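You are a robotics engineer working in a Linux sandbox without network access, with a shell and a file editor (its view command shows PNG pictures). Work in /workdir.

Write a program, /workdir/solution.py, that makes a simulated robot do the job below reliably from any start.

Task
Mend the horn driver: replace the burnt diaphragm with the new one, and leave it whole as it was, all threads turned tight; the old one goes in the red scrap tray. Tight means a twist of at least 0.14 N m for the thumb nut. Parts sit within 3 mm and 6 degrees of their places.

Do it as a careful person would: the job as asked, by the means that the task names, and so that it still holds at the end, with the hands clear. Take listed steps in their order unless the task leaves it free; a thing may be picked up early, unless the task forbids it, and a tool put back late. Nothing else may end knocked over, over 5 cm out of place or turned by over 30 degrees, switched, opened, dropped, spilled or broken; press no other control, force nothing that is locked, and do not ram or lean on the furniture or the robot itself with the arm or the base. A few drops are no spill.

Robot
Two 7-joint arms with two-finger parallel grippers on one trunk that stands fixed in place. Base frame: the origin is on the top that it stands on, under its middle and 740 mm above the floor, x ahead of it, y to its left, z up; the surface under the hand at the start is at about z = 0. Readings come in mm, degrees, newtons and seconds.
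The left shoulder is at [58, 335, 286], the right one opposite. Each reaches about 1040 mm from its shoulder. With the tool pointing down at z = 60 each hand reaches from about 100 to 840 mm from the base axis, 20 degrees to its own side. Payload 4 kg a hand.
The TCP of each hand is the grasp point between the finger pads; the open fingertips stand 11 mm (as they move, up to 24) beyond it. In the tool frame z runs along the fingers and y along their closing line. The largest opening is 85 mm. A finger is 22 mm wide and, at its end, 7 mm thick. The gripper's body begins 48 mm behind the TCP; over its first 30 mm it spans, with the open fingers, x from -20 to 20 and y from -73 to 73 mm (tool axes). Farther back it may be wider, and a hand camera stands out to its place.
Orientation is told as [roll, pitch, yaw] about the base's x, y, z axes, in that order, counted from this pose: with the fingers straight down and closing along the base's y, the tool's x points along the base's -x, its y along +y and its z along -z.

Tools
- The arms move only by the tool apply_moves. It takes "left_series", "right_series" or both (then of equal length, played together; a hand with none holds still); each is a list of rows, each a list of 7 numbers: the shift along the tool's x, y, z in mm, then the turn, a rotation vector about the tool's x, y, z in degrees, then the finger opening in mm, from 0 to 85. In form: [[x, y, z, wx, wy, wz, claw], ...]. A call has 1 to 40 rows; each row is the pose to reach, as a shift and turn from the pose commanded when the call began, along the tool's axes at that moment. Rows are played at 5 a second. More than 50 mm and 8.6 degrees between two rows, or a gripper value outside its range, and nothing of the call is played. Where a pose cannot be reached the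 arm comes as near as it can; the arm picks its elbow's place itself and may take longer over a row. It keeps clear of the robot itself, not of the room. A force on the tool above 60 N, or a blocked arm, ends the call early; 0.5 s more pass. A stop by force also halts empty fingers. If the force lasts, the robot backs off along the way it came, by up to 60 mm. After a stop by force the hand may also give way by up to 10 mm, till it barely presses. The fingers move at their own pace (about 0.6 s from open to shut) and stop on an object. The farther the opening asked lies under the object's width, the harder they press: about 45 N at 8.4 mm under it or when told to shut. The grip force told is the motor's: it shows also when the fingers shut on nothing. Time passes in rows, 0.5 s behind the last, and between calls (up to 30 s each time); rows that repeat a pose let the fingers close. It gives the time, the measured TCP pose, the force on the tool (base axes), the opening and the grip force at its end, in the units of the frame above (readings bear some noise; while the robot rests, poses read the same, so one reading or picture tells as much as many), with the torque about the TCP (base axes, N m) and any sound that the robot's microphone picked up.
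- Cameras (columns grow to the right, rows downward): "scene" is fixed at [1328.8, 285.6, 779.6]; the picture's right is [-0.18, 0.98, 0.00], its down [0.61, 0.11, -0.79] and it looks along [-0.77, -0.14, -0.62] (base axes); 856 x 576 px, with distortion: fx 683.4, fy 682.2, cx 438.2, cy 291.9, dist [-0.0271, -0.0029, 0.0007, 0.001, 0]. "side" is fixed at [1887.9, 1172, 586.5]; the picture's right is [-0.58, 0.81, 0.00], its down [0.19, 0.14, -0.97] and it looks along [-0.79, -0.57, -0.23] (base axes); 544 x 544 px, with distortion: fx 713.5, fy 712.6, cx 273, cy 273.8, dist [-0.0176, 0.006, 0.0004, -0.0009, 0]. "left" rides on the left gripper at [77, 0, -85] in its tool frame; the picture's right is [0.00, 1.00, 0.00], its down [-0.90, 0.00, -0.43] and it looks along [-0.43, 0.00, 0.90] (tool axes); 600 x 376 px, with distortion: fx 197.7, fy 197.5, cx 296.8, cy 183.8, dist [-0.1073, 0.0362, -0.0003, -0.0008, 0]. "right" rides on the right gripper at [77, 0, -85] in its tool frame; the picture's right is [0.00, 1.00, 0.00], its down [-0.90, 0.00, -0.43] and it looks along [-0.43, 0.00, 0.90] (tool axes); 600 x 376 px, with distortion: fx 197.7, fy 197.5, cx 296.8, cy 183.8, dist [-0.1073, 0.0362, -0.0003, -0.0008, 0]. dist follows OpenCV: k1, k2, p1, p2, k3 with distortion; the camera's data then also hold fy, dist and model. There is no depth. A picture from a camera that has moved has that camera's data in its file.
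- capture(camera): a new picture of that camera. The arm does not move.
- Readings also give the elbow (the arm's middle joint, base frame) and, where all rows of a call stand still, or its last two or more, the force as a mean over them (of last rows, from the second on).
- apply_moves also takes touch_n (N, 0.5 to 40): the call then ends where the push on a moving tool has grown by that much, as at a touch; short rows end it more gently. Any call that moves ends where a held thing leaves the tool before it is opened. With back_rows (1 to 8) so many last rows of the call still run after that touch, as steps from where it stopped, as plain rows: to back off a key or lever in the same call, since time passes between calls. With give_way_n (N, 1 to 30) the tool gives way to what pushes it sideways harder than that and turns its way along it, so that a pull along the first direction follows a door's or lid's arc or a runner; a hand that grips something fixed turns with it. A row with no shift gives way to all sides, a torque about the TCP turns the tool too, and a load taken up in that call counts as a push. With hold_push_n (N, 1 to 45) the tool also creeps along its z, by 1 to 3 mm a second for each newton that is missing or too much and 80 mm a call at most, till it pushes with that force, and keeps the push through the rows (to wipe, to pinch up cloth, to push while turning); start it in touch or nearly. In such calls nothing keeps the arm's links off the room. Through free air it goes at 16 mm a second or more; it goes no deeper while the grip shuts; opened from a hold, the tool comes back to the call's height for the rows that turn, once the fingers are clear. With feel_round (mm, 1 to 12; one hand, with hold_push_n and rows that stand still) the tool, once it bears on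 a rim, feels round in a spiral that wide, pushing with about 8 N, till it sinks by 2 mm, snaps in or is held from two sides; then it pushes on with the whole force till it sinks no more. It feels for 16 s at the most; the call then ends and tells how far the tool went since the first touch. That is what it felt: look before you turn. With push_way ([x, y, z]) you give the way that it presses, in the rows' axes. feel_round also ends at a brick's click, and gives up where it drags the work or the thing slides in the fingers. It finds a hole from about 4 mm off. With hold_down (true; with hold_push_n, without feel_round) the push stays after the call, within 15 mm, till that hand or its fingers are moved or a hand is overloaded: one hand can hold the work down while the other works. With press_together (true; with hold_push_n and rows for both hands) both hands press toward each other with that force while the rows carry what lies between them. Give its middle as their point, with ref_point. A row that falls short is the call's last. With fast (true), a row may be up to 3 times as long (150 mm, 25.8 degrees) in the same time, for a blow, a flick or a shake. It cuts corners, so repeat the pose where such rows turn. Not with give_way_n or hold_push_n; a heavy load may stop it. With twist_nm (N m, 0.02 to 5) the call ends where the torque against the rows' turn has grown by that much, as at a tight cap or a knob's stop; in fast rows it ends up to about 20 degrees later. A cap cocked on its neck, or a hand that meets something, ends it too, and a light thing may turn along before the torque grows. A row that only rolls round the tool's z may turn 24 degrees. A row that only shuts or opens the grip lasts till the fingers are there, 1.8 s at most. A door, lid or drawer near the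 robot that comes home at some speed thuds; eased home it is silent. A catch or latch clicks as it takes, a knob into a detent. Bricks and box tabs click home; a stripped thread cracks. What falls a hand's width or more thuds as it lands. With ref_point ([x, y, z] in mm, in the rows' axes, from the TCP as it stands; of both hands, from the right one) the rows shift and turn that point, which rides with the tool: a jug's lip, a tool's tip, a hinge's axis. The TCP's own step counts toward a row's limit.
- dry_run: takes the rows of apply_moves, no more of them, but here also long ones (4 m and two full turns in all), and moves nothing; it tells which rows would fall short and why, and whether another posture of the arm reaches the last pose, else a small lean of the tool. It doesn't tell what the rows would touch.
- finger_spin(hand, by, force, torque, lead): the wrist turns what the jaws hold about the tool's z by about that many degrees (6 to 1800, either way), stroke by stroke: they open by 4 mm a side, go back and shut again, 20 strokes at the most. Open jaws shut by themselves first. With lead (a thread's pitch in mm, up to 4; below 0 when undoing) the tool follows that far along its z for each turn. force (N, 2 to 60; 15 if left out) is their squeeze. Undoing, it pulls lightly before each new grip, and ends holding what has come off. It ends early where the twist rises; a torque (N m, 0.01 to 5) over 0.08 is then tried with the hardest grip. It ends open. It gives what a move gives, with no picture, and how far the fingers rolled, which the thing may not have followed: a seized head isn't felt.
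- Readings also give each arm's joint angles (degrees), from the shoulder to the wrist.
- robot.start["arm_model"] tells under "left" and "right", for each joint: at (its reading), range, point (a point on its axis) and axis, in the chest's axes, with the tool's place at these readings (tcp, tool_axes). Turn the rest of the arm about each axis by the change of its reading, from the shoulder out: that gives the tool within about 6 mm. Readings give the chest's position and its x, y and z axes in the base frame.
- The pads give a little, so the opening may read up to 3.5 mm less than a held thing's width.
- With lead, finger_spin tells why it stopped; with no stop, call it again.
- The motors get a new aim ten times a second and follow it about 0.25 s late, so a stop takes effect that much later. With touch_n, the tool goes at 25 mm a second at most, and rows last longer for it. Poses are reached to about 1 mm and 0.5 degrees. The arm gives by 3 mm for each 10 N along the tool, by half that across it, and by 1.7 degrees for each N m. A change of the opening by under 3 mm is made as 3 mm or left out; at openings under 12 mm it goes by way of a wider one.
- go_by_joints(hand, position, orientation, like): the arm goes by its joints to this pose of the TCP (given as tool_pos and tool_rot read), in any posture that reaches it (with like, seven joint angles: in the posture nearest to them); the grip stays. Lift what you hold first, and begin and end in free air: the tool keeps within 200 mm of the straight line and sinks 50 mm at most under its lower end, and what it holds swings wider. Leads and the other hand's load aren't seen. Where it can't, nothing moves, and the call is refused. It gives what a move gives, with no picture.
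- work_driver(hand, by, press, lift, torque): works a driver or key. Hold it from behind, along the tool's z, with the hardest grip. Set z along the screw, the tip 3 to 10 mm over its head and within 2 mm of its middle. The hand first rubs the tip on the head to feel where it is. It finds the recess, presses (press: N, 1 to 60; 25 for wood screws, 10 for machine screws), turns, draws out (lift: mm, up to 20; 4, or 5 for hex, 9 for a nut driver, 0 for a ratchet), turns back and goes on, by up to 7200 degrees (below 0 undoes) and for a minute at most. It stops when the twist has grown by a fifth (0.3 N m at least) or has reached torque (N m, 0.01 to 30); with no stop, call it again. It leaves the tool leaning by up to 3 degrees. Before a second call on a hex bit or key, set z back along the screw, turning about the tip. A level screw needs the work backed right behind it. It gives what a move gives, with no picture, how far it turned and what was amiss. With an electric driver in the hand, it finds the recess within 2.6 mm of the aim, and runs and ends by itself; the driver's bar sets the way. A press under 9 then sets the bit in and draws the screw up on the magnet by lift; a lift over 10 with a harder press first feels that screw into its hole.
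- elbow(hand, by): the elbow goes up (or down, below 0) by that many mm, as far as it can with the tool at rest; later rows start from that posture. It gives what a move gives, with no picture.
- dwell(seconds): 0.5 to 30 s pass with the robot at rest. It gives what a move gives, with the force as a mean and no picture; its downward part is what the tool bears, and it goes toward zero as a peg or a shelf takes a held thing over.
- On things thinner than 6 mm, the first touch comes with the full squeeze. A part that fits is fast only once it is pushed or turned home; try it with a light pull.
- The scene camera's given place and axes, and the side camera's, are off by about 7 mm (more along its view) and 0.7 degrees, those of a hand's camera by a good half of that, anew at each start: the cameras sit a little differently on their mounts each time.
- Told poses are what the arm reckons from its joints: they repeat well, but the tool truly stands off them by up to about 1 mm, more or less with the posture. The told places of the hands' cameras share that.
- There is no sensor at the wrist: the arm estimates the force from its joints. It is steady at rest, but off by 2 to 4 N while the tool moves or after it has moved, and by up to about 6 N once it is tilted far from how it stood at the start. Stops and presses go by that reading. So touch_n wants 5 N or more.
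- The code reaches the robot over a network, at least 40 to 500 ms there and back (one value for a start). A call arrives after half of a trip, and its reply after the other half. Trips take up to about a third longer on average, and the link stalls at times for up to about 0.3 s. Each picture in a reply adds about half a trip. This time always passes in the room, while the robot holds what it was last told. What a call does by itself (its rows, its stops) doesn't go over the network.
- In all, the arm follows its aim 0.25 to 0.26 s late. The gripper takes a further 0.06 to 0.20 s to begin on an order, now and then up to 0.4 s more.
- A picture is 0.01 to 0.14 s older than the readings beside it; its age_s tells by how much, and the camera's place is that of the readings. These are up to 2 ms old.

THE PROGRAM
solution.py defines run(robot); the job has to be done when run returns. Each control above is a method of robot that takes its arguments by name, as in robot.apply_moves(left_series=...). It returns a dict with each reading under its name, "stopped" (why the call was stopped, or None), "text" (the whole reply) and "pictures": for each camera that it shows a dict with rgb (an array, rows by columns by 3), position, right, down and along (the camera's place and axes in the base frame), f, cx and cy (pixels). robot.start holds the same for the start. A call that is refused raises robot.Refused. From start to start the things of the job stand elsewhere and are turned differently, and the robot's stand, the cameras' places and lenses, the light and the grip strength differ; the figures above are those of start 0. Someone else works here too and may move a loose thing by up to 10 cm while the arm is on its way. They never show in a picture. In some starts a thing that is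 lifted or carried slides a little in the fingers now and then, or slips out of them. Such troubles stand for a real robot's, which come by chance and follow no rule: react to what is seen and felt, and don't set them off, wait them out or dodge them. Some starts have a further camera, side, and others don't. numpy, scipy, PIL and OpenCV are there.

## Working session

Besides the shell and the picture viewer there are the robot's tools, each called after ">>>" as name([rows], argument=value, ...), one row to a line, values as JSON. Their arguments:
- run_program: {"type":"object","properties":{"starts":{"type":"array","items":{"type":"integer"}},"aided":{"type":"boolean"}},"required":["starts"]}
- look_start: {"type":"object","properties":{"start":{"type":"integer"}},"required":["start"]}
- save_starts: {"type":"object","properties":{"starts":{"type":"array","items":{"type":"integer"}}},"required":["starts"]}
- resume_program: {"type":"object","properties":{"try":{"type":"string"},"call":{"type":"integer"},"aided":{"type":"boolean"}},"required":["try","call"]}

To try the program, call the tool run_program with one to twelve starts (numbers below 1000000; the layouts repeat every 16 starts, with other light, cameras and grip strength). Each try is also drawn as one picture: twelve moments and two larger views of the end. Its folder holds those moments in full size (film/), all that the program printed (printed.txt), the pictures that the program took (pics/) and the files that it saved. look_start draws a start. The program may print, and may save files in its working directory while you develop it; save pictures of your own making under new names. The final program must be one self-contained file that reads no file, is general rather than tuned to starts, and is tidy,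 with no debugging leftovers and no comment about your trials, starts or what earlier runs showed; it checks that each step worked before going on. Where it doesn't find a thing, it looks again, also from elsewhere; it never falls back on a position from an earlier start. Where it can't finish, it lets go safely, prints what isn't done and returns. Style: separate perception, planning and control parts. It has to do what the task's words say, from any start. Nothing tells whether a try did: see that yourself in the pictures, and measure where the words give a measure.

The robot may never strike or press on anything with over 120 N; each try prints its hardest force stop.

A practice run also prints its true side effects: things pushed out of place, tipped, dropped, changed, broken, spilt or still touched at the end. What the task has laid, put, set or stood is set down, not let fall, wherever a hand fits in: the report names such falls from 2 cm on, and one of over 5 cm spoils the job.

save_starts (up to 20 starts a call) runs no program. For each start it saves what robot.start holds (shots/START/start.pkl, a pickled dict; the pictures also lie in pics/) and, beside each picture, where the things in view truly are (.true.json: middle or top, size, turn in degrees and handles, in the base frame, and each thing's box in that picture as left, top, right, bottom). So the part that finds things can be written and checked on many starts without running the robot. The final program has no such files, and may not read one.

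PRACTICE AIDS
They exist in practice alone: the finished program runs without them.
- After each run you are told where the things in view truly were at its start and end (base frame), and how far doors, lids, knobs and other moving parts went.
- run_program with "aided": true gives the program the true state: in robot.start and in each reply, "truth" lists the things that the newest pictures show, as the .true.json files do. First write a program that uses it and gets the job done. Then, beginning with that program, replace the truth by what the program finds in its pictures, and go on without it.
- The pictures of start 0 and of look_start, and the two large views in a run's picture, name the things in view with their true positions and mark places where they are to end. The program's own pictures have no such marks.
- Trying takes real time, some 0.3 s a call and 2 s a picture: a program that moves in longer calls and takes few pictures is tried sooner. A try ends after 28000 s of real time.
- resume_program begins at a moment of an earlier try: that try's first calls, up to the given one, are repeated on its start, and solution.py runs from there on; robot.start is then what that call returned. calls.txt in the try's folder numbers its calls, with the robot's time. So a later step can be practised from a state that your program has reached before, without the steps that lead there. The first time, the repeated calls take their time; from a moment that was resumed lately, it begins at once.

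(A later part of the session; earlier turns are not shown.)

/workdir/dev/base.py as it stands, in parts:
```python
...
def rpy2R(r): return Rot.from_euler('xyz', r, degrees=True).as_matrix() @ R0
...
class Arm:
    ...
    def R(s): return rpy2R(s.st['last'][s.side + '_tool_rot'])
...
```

View /tmp/a.png

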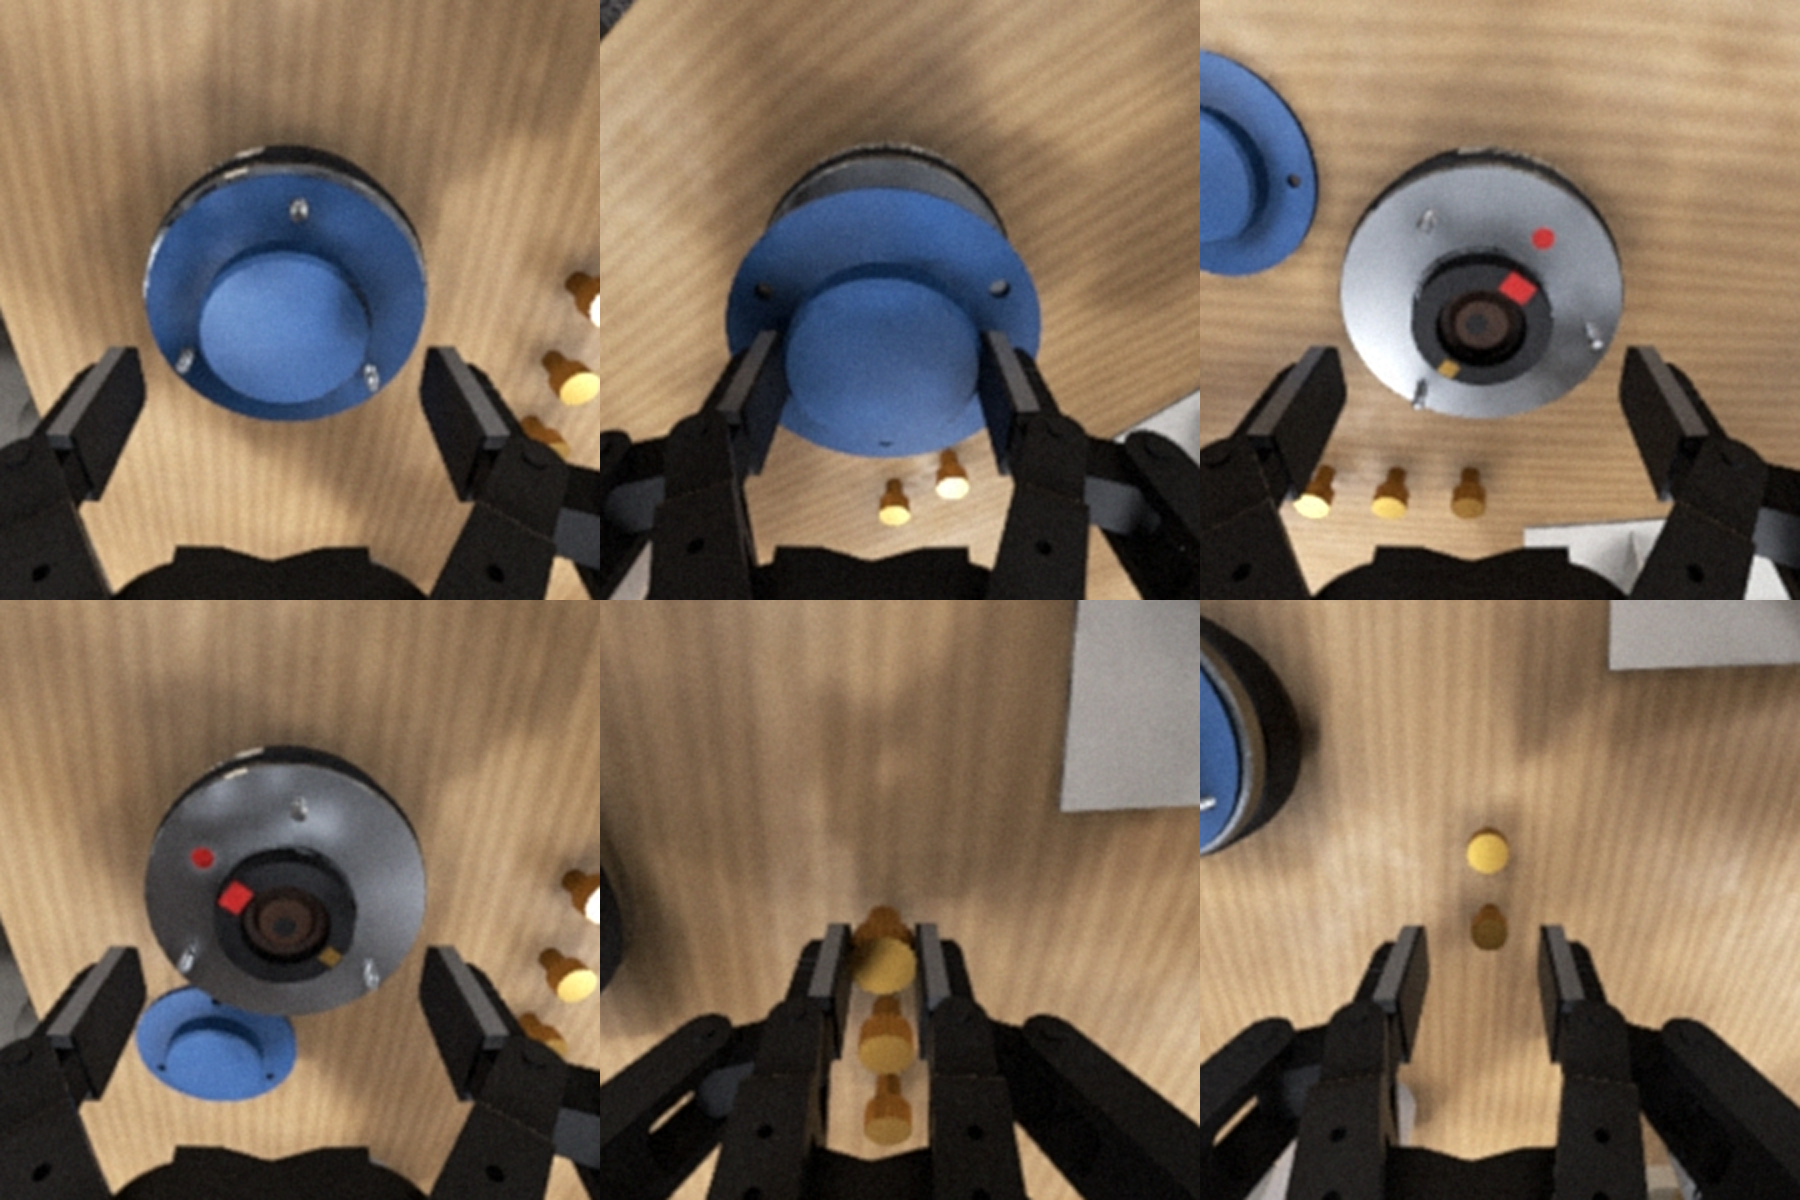

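```bash
cd /workdir; python3 -c "
import pickle,numpy as np,cv2,sys
sys.path.insert(0,'dev')
from base import *
np.set_printoptions(precision=2,suppress=True,linewidth=200)
ims=[]
for s in range(16):
    d=pickle.load(open(f'shots/{s}/start.pkl','rb'))
    for side in ('left','right'):
        p=d['pictures'][side]; R=rpy2R(d[side+'_tool_rot'])
        if side=='left' or s<2: print(s,side,p['rgb'].shape,R.T@(p['position']-d[side+'_tool_pos']),R.T@p['along'],p['f'],p['cx'],p['cy'],p['dist'],p['model'],d['pictures']['scene']['model'],np.array(d['arm_model'][side]['point'][0]),d[side+'_joint angles'][6])
    ims.append(cv2.resize(d['pictures']['right' if s%2 else 'left']['rgb'][:,:,::-1],(450,282),interpolation=cv2.INTER_AREA))
cv2.imwrite('/tmp/a.png',np.vstack([np.hstack(ims[i:i+4]) for i in range(0,16,4)]))
"
```

```text
0 left (376, 600, 3) [ 77.1   0.1 -84.5] [-0.43  0.    0.9 ] 197.7 296.8 183.8 [-0.11  0.04 -0.   -0.    0.  ] radial radial [  60.   330.  -128.3] -136.9
0 right (376, 600, 3) [ 77.15   0.25 -84.73] [-0.43 -0.    0.9 ] 197.7 296.8 183.8 [-0.11  0.04 -0.   -0.    0.  ] radial radial [  60.  -330.  -128.3] 128.3
1 left (376, 600, 3) [ 76.45  -0.07 -84.33] [-0.43  0.    0.9 ] 197.7 296.8 183.8 [-0.11  0.04 -0.   -0.    0.  ] radial radial [  60.   330.  -128.3] 144.8
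1 right (376, 600, 3) [ 77.3   -0.07 -84.7 ] [-0.43  0.    0.9 ] 197.7 296.8 183.8 [-0.11  0.04 -0.   -0.    0.  ] radial radial [  60.  -330.  -128.3] 131.9
2 left (376, 600, 3) [ 76.6   -0.59 -84.  ] [-0.43 -0.    0.9 ] 197.7 296.8 183.8 [-0.11  0.04 -0.   -0.    0.  ] radial radial [  60.   330.  -128.3] -139.5
3 left (376, 600, 3) [ 76.1  -0.1 -84.3] [-0.43  0.    0.9 ] 197.7 296.8 183.8 [-0.11  0.04 -0.   -0.    0.  ] radial radial [  60.   330.  -128.3] -149.8
4 left (376, 600, 3) [ 76.6  -0.4 -84.4] [-0.43  0.    0.9 ] 197.7 296.8 183.8 [-0.11  0.04 -0.   -0.    0.  ] radial radial [  60.   330.  -128.3] -141.0
5 left (376, 600, 3) [ 77.1   -0.31 -84.2 ] [-0.43  0.    0.9 ] 197.7 296.8 183.8 [-0.11  0.04 -0.   -0.    0.  ] radial radial [  60.   330.  -128.3] -148.7
6 left (376, 600, 3) [ 77.1  -0.5 -84. ] [-0.43 -0.    0.9 ] 197.7 296.8 183.8 [-0.11  0.04 -0.   -0.    0.  ] radial radial [  60.   330.  -128.3] -148.1
7 left (376, 600, 3) [ 76.4   0.3 -84.3] [-0.43  0.    0.9 ] 197.7 296.8 183.8 [-0.11  0.04 -0.   -0.    0.  ] radial radial [  60.   330.  -128.3] -135.1
8 left (376, 600, 3) [ 76.4  -0.4 -84.2] [-0.43 -0.    0.9 ] 197.7 296.8 183.8 [-0.11  0.04 -0.   -0.    0.  ] radial radial [  60.   330.  -128.3] -136.1
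9 left (376, 600, 3) [ 76.8  -0.7 -84. ] [-0.43 -0.    0.9 ] 197.7 296.8 183.8 [-0.11  0.04 -0.   -0.    0.  ] radial radial [  60.   330.  -128.3] -151.6
10 left (376, 600, 3) [ 77.45  -0.08 -84.16] [-0.43  0.    0.9 ] 197.7 296.8 183.8 [-0.11  0.04 -0.   -0.    0.  ] radial radial [  60.   330.  -128.3] -149.4
11 left (376, 600, 3) [ 77.15   0.43 -84.27] [-0.43  0.    0.9 ] 197.7 296.8 183.8 [-0.11  0.04 -0.   -0.    0.  ] radial radial [  60.   330.  -128.3] -156.8
12 left (376, 600, 3) [ 77.25   0.34 -84.23] [-0.43  0.    0.9 ] 197.7 296.8 183.8 [-0.11  0.04 -0.   -0.    0.  ] radial radial [  60.   330.  -128.3] -132.9
13 left (376, 600, 3) [ 76.7   -0.53 -84.5 ] [-0.43 -0.    0.9 ] 197.7 296.8 183.8 [-0.11  0.04 -0.   -0.    0.  ] radial radial [  60.   330.  -128.3] -145.2
14 left (376, 600, 3) [ 76.55  -0.45 -84.27] [-0.43 -0.    0.9 ] 197.7 296.8 183.8 [-0.11  0.04 -0.   -0.    0.  ] radial radial [  60.   330.  -128.3] -155.5
15 left (376, 600, 3) [ 76.3  -0.3 -84.3] [-0.43 -0.    0.9 ] 197.7 296.8 183.8 [-0.11  0.04 -0.   -0.    0.  ] radial radial [  60.   330.  -128.3] -141.0
```

View /tmp/a.png

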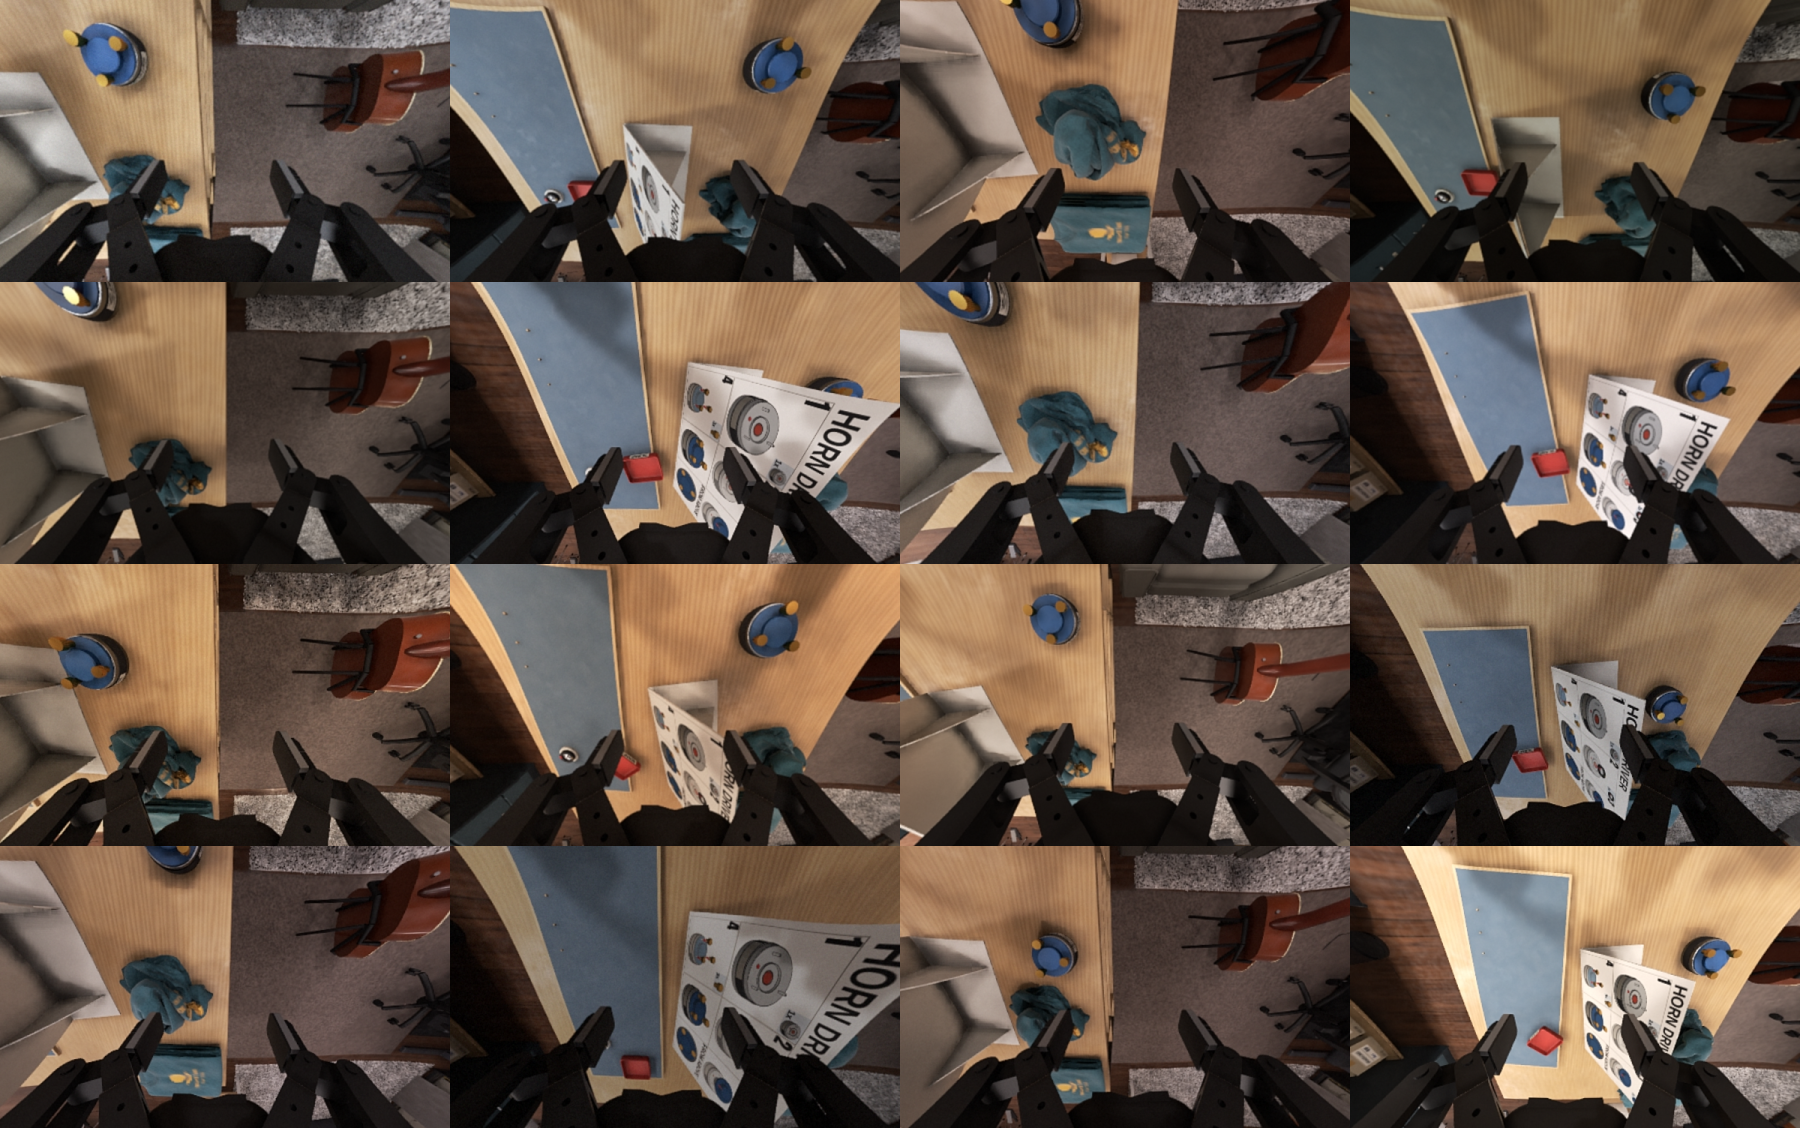

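```bash
cd /workdir; python3 -c "
import pickle,numpy as np,cv2,sys,glob,os
sys.path.insert(0,'dev')
from base import *
np.set_printoptions(precision=2,suppress=True,linewidth=200)
for f in sorted(glob.glob('runs/00[235]*/*.pkl'),key=os.path.getmtime):
    d=pickle.load(open(f,'rb')); p=d['pic']; R=d['R']
    C=np.array([p['right'],p['down'],p['along']]).T
    print(f[5:],d['p'],R.T@(p['position']-d['p']),Rot.from_matrix(R.T@C).as_euler('zyx',degrees=True),p['age_s'])
"
```

```text
002_start0/d280.pkl [361.7 375.2 280.1] [ 76.85  -0.09 -84.23] [ 89.89 -25.37   0.01] 0.022
002_start0/d160.pkl [382.3 375.3 160.3] [ 77.15  -0.27 -83.97] [ 90.05 -25.48   0.02] 0.023
002_start0/d110.pkl [381.4 374.5 109.6] [ 77.25  -0.3  -84.47] [ 89.93 -25.5   -0.02] 0.036
002_start0/leaf0.pkl [ 560.5 -199.6  221. ] [ 77.81  -0.16 -83.88] [ 90.07 -25.56   0.09] 0.038
002_start0/leaf1.pkl [ 585.8 -137.8  224.6] [ 76.48   0.88 -84.81] [ 89.91 -25.37  -0.  ] 0.015
002_start0/n150.pkl [ 733.  -316.2  148.6] [ 77.15   0.19 -84.44] [ 89.98 -25.51   0.01] 0.035
002_start0/n80.pkl [ 733.8 -318.    81. ] [ 77.76   0.5  -83.81] [ 89.97 -25.36  -0.01] 0.016
002_start0/n50.pkl [ 732.2 -318.1   49.5] [ 77.11   0.29 -84.27] [ 90.01 -25.46   0.02] 0.029
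002_start0/pins.pkl [ 301.2 -379.9   80. ] [ 77.1    0.19 -84.37] [ 90.   -25.43  -0.01] 0.044
003_start0/cal0.pkl [362.2 375.3 114.7] [ 76.81  -0.87 -84.23] [ 89.91 -25.48  -0.05] 0.032
003_start0/cal1.pkl [361.5 375.3 114.5] [ 76.22  -0.57 -84.17] [ 89.93 -25.47  -0.02] 0.025
003_start0/cal2.pkl [362.2 374.8 115.4] [ 76.99   0.48 -84.07] [ 89.98 -25.57  -0.05] 0.018
003_start0/cal3.pkl [362.  375.5 115.2] [ 77.57   0.09 -84.07] [ 90.01 -25.53  -0.05] 0.04
003_start0/n0_130.pkl [337.4 341.4 130.2] [ 76.48   0.28 -84.3 ] [ 89.92 -25.52   0.01] 0.034
003_start0/n0_98.pkl [337.4 341.5  98. ] [ 76.67   0.62 -84.2 ] [ 89.97 -25.56   0.04] 0.014
003_start0/spun0.pkl [337.3 341.  100. ] [ 77.77  -0.37 -84.5 ] [ 89.94 -25.46  -0.09] 0.038
003_start0/spun1.pkl [336.1 340.8 101.3] [ 77.12  -0.18 -84.43] [ 89.97 -25.48  -0.06] 0.043
003_start0/spun2.pkl [337.  341.  103.3] [ 77.39  -0.07 -84.14] [ 89.95 -25.45   0.  ] 0.033
003_start0/spun3.pkl [335.7 340.8 108.1] [ 77.42  -0.19 -84.48] [ 89.96 -25.46  -0.06] 0.037
003_start0/lifted.pkl [335.4 340.9 138.6] [ 77.34  -0.25 -84.28] [ 89.96 -25.47  -0.03] 0.015
005_start0/held250.pkl [250.7 218.7  50.5] [ 76.31  -0.02 -84.37] [ 89.94 -25.55   0.01] 0.025
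005_start0/parked250.pkl [249.2 219.4 135.2] [ 76.25   0.32 -84.47] [ 89.94 -25.48  -0.02] 0.036
005_start0/off1.pkl [403.5 369.8 109.5] [ 76.55  -0.18 -84.33] [ 89.96 -25.5    0.09] 0.029
005_start0/held300.pkl [300.  219.6  50. ] [ 75.85  -0.07 -84.93] [ 89.98 -25.51  -0.07] 0.037
005_start0/parked300.pkl [299.  220.3 135.6] [ 76.65   0.63 -84.16] [ 90.01 -25.6    0.07] 0.037
005_start0/off2.pkl [345.2 413.  108.9] [ 76.5   -0.25 -84.33] [ 90.01 -25.48   0.06] 0.019
005_start0/held350.pkl [349.7 219.8  50.1] [ 76.65   0.22 -84.77] [ 90.04 -25.51  -0.01] 0.028
005_start0/parked350.pkl [350.  220.4 134.8] [ 76.25   0.16 -84.23] [ 89.94 -25.46  -0.11] 0.025
005_start0/cover130.pkl [362.  375.9 130.5] [ 76.     0.42 -84.3 ] [ 89.95 -25.56   0.18] 0.02
005_start0/cover100.pkl [361.6 374.8  99.6] [ 76.2    0.44 -84.57] [ 89.96 -25.49   0.02] 0.035
005_start0/cover80.pkl [361.5 374.2  80.1] [ 76.59  -0.25 -84.57] [ 89.9  -25.45  -0.07] 0.012
005_start0/cover_grip.pkl [361.6 374.5  80.5] [ 76.49   0.07 -84.23] [ 90.   -25.53  -0.02] 0.036
005_start0/cover_up.pkl [362.1 374.7 119.3] [ 76.37  -0.41 -84.43] [ 89.95 -25.47   0.  ] 0.021
005_start0/cover_parked.pkl [228.5 419.8 129.2] [ 76.43  -0.05 -84.13] [ 89.98 -25.52   0.03] 0.043
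005_start0/open90.pkl [362.7 374.9 100.1] [ 76.4  -0.7 -84. ] [ 90.08 -25.49  -0.13] 0.039
005_start0/open180.pkl [361.5 375.7 100.4] [ 76.4    0.61 -84.1 ] [ 89.87 -25.6   -0.05] 0.017
005_start0/open270.pkl [361.7 374.6 100. ] [ 76.91   0.2  -84.37] [ 89.98 -25.42  -0.06] 0.019
```

```bash
cd /workdir; cat > dev/geo.py <<'EOF'
import numpy as np, cv2, pickle, sys
from scipy.spatial.transform import Rotation as Rot
from scipy.optimize import least_squares
from scipy.ndimage import map_coordinates, gaussian_filter1d
np.set_printoptions(precision=2,suppress=True,linewidth=200)
MR = Rot.from_euler('zyx',[90,-25.5,0],degrees=True).as_matrix(); MP=np.array([76.9,0,-84.3])
def load(f): return pickle.load(open(f,'rb'))
def campose(d,c,mode):
    if mode=='tool': R=d['R']@MR; p=d['p']+d['R']@MP
    else:
        q=d['pic']; R=np.array([q['right'],q['down'],q['along']]).T; p=q['position']
    T=R@MR.T
    return T@Rot.from_rotvec(c[3:],degrees=True).as_matrix()@MR, p+T@c[:3]
def proj(d,pose,X):
    q=d['pic']; R,p=pose; Y=(X-p)@R; x,y=Y[:,0]/Y[:,2],Y[:,1]/Y[:,2]
    k1,k2,p1,p2,k3=q['dist']; r2=x*x+y*y; g=1+k1*r2+k2*r2**2+k3*r2**3
    return np.c_[q['f']*(x*g+2*p1*x*y+p2*(r2+2*x*x))+q['cx'], q['fy']*(y*g+p1*(r2+2*y*y)+2*p2*x*y)+q['cy']]
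def circ(c,r,a): return np.c_[c[0]+r*np.cos(a),c[1]+r*np.sin(a),np.full(len(a),c[2])]
def edges(im,uv,n,rng,kind):
    s=np.arange(-rng-2,rng+2.01,0.25); t=n[:,::-1]*[1,-1]
    P=0
    for o in (-1,0,1):
        pts=(uv+o*t)[:,None]+n[:,None]*s[None,:,None]
        P=P+np.stack([map_coordinates(im[...,k],[pts[...,1],pts[...,0]],order=1,mode='nearest') for k in range(3)],-1)/3
    G=gaussian_filter1d(P,2.4,axis=1,order=1)*4
    g=G[...,0]-G[...,2] if kind=='blue' else (G[...,1]-G[...,0] if kind=='red' else np.linalg.norm(G,axis=2))
    g=g[:,8:-8]; s=s[8:-8]; i=np.clip(g.argmax(1),1,len(s)-2); r=np.arange(len(g))
    a,b,c=g[r,i-1],g[r,i],g[r,i+1]; ok=(b>=a)&(b>=c)&(b>4)
    return s[i]+0.25*0.5*(a-c)/np.minimum(a-2*b+c,-1e-6), ok, b
def solve(ds,model,x0,sig,mode,draw=None,rngs=(8,6,4,3,2,2)):
    x=np.array(x0,float); x0=x.copy(); sig=np.array(sig,float)
    for rng in rngs:
        obs=[]
        for vi,d in enumerate(ds):
            im=d['pic']['rgb'].astype(np.float32); pose=campose(d,x[:6],mode)
            for ci,(c,r,kind) in enumerate(model(x,vi)):
                a=np.linspace(0,2*np.pi,int(max(24,r*3)),endpoint=False)
                uv=proj(d,pose,circ(c,r,a)); t=proj(d,pose,circ(c,r,a+1e-3))-uv; n=t[:,::-1]*[1,-1]; n/=np.linalg.norm(n,axis=1)[:,None]
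                n*=np.sign(((proj(d,pose,circ(c,r+.1,a))-uv)*n).sum(1))[:,None]
                s,ok,b=edges(im,uv,n,min(rng,r*.6),kind)
                ok&=(uv[:,1]>3)&(uv[:,1]<290)
                obs.append((vi,ci,a[ok],(uv+n*s[:,None])[ok],n[ok]))
        def res(x):
            out=[]; poses=[campose(d,x[:6],mode) for d in ds]; M=[model(x,vi) for vi in range(len(ds))]
            for vi,ci,a,e,n in obs:
                c,r,_=M[vi][ci]; out.append(((proj(ds[vi],poses[vi],circ(c,r,a))-e)*n).sum(1))
            return np.concatenate(out+[(x-x0)/sig*0.3])
        x=least_squares(res,x,loss='cauchy',f_scale=max(0.3,rng/6)).x
    r=res(x); print(mode,'med',np.median(abs(r)).round(3),x)
    if draw:
        ims=[]
        for vi,d in enumerate(ds):
            im=cv2.resize(d['pic']['rgb'][60:285,180:405,::-1],None,fx=4,fy=4,interpolation=cv2.INTER_CUBIC); pose=campose(d,x[:6],mode)
            for c,r,k in model(x,vi):
                for u in proj(d,pose,circ(c,r,np.linspace(0,6.28,int(r*2+10)))): cv2.circle(im,tuple(np.round((u-[180,60]+.5)*4-.5).astype(int)),1,(0,255,0),-1)
            ims.append(im)
        cv2.imwrite(draw,np.hstack(ims[:2]))
    return x
if __name__=='__main__':
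    ds=[load(f'runs/003_start0/{n}.pkl') for n in ('cal0','cal1','cal2','cal3','n0_130','n0_98')]+[load(f'runs/002_start0/{n}.pkl') for n in ('d160','d110','d280')]
    def model(x,vi):
        cx,cy,yaw,rf,zf,rb,zb,rn,zn,rp=x[6:]
        return [((cx,cy,zf),rf,'blue'),((cx,cy,zb),rb,'any')]+[((cx+rp*np.cos(a),cy+rp*np.sin(a),zn),rn,'any') for a in np.radians(yaw+np.array([90,210,330]))]
    for mode in ('tool','cam'):
        x=solve(ds,model,[0,-2,0,0,0,0,362,375,144,52,57,31,71,11,85,42],[4,4,4,.5,.5,.5,9,9,9,2,.01,2,2,2,2,1],mode,'/tmp/a.png',rngs=(10,8,8,6,4,3,2,2))
        for vi,d in enumerate(ds):
            y=solve([d],model,x,[1e-3]*6+[9,9,9]+[1e-3]*7,mode,rngs=(3,2))
EOF
python3 dev/geo.py | cut -c1-170
```

```text
tool med 0.211 [ -3.66   3.65  -1.22  -0.18   0.03   0.24 361.86 374.77 143.33  52.1   57.    28.45  71.18  10.71  85.32  41.85]
tool med 0.146 [ -3.66   3.65  -1.22  -0.18   0.03   0.24 361.94 374.94 143.24  52.1   57.    28.45  71.18  10.71  85.32  41.85]
tool med 0.149 [ -3.66   3.65  -1.22  -0.18   0.03   0.24 361.83 374.6  143.24  52.1   57.    28.45  71.18  10.71  85.32  41.85]
tool med 0.155 [ -3.66   3.65  -1.22  -0.18   0.03   0.24 361.88 374.89 143.23  52.1   57.    28.45  71.18  10.71  85.32  41.85]
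tool med 0.23 [ -3.66   3.65  -1.22  -0.18   0.03   0.24 361.73 374.61 143.29  52.1   57.    28.45  71.18  10.71  85.32  41.85]
tool med 0.198 [ -3.66   3.65  -1.22  -0.18   0.03   0.24 361.86 374.84 143.37  52.1   57.    28.45  71.18  10.71  85.32  41.85]
tool med 0.241 [ -3.66   3.65  -1.22  -0.18   0.03   0.24 361.91 374.74 143.46  52.1   57.    28.45  71.18  10.71  85.32  41.85]
tool med 0.154 [ -3.66   3.65  -1.22  -0.18   0.03   0.24 361.84 374.81 143.41  52.1   57.    28.45  71.18  10.71  85.32  41.85]
tool med 0.229 [ -3.66   3.65  -1.22  -0.18   0.03   0.24 361.89 374.7  143.38  52.1   57.    28.45  71.18  10.71  85.32  41.85]
tool med 0.154 [ -3.66   3.65  -1.22  -0.18   0.03   0.24 361.84 374.61 143.32  52.1   57.    28.45  71.18  10.71  85.32  41.85]
cam med 0.228 [ -3.24   3.35  -1.25  -0.15  -0.08  -0.1  361.43 374.38 143.72  52.16  57.    28.53  71.11  10.74  85.19  41.96]
cam med 0.15 [ -3.24   3.35  -1.25  -0.15  -0.08  -0.1  361.58 374.37 143.67  52.16  57.    28.53  71.11  10.74  85.19  41.96]
cam med 0.146 [ -3.24   3.35  -1.25  -0.15  -0.08  -0.1  361.2  374.38 143.67  52.16  57.    28.53  71.11  10.74  85.19  41.96]
cam med 0.161 [ -3.24   3.35  -1.25  -0.15  -0.08  -0.1  361.51 374.3  143.59  52.16  57.    28.53  71.11  10.74  85.19  41.96]
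cam med 0.241 [ -3.24   3.35  -1.25  -0.15  -0.08  -0.1  361.14 374.15 143.63  52.16  57.    28.53  71.11  10.74  85.19  41.96]
cam med 0.195 [ -3.24   3.35  -1.25  -0.15  -0.08  -0.1  361.21 374.68 143.77  52.16  57.    28.53  71.11  10.74  85.19  41.96]
cam med 0.231 [ -3.24   3.35  -1.25  -0.15  -0.08  -0.1  361.53 374.29 143.83  52.16  57.    28.53  71.11  10.74  85.19  41.96]
cam med 0.163 [ -3.24   3.35  -1.25  -0.15  -0.08  -0.1  361.47 374.47 143.7   52.16  57.    28.53  71.11  10.74  85.19  41.96]
cam med 0.189 [ -3.24   3.35  -1.25  -0.15  -0.08  -0.1  361.55 374.42 143.81  52.16  57.    28.53  71.11  10.74  85.19  41.96]
cam med 0.153 [ -3.24   3.35  -1.25  -0.15  -0.08  -0.1  361.39 374.35 143.83  52.16  57.    28.53  71.11  10.74  85.19  41.96]
```

View /tmp/a.png

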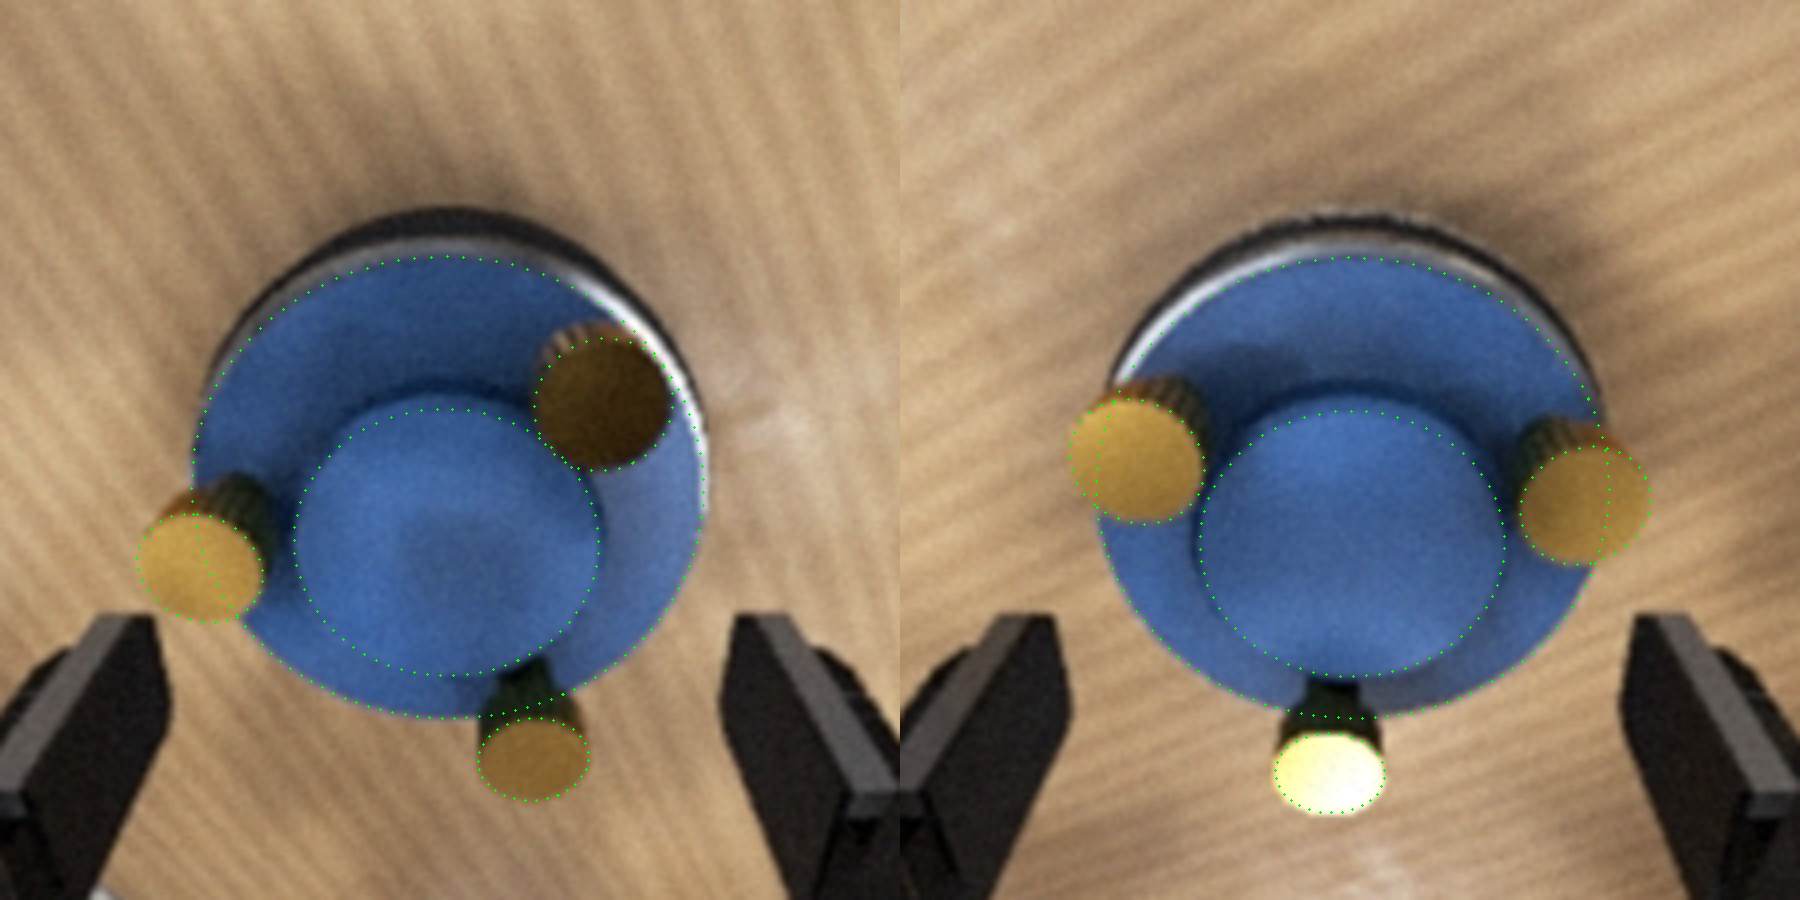

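```bash
cd /workdir; cat > dev/geo2.py <<'EOF'
import sys; sys.path.insert(0,'dev')
from geo import *
C=[-3.66,3.65,-1.22,-0.18,0.03,0.24]
def pol(cx,cy,r,a,z): return (cx+r*np.cos(np.radians(a)),cy+r*np.sin(np.radians(a)),z)
ds=[load(f'runs/005_start0/{n}.pkl') for n in ('open90','open180','open270')]
def model(x,vi):
    cx,cy,rp,zp,ad,rd,sd,dx,dy,ro,zo,ri,at,rt,zt=x[6:]
    return [((cx,cy,zp),rp,'any'),(pol(cx,cy,rd,ad,52.2),sd,'red'),((cx+dx,cy+dy,zo),ro,'any'),((cx+dx,cy+dy,zo),ri,'any'),(pol(cx+dx,cy+dy,rt,at,zt),4.5,'red')]
x=solve(ds,model,C+[361.4,374.4,55,52,53,36,4,0,0,25,64,16,53,20,65],[1e-3]*6+[3,3,3,1,5,5,2,1,1,2,3,3,5,3,2],'tool','/tmp/a.png')
ds=[load(f'runs/005_start0/{n}.pkl') for n in ('cover130','cover100','cover80')]
def model(x,vi):
    cx,cy,yaw,rf,zf,rb,zb=x[6:]
    return [((cx,cy,zf),rf,'blue'),((cx,cy,zb),rb,'any')]
x=solve(ds,model,C+[361.4,374.4,143,52,57,31,71],[1e-3]*6+[3,3,3,1,1,2,.1],'tool',rngs=(3,2,2))
ds=[load(f'runs/005_start0/{n}.pkl') for n in ('cover_up','cover_up')]
def model(x,vi):
    cx,cy,yaw,rf,zf,rb,zb,rh,sh=x[6:]
    return [((cx,cy,zf),rf,'blue'),((cx,cy,zf+zb),rb,'any')]+[(pol(cx,cy,rh,yaw+a,zf),sh,'any') for a in (90,210,330)]
x=solve(ds,model,C+[362,374.6,143.5,52,96,31,14,42,3],[1e-3]*6+[3,3,3,.01,2,2,.1,1,1],'tool','/tmp/b.png',rngs=(4,3,2,2))
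a=cv2.imread('/tmp/a.png')[:760];b=cv2.imread('/tmp/b.png')[140:,:900]
c=cv2.resize(load('runs/003_start0/lifted.pkl')['pic']['rgb'][170:265,236:348,::-1],None,fx=8,fy=8,interpolation=cv2.INTER_CUBIC)
c=np.pad(c,((0,0),(0,4),(0,0)))
cv2.imwrite('/tmp/a.png',np.vstack([a,np.hstack([b,c])]))
EOF
python3 dev/geo2.py
```

```text
tool med 0.328 [ -3.66   3.65  -1.22  -0.18   0.03   0.24 361.51 374.62  54.49  51.67  53.3   37.     3.76   0.26  -0.04  25.01  65.2   16.29  56.58  20.79  65.84]
tool med 0.386 [ -3.66   3.65  -1.22  -0.18   0.03   0.24 361.85 374.41 143.    52.    57.35  30.21  69.62]
tool med 0.184 [ -3.66   3.65  -1.22  -0.18   0.03   0.24 361.94 374.44 143.74  52.    96.01  30.51  12.01  42.22   3.02]
```

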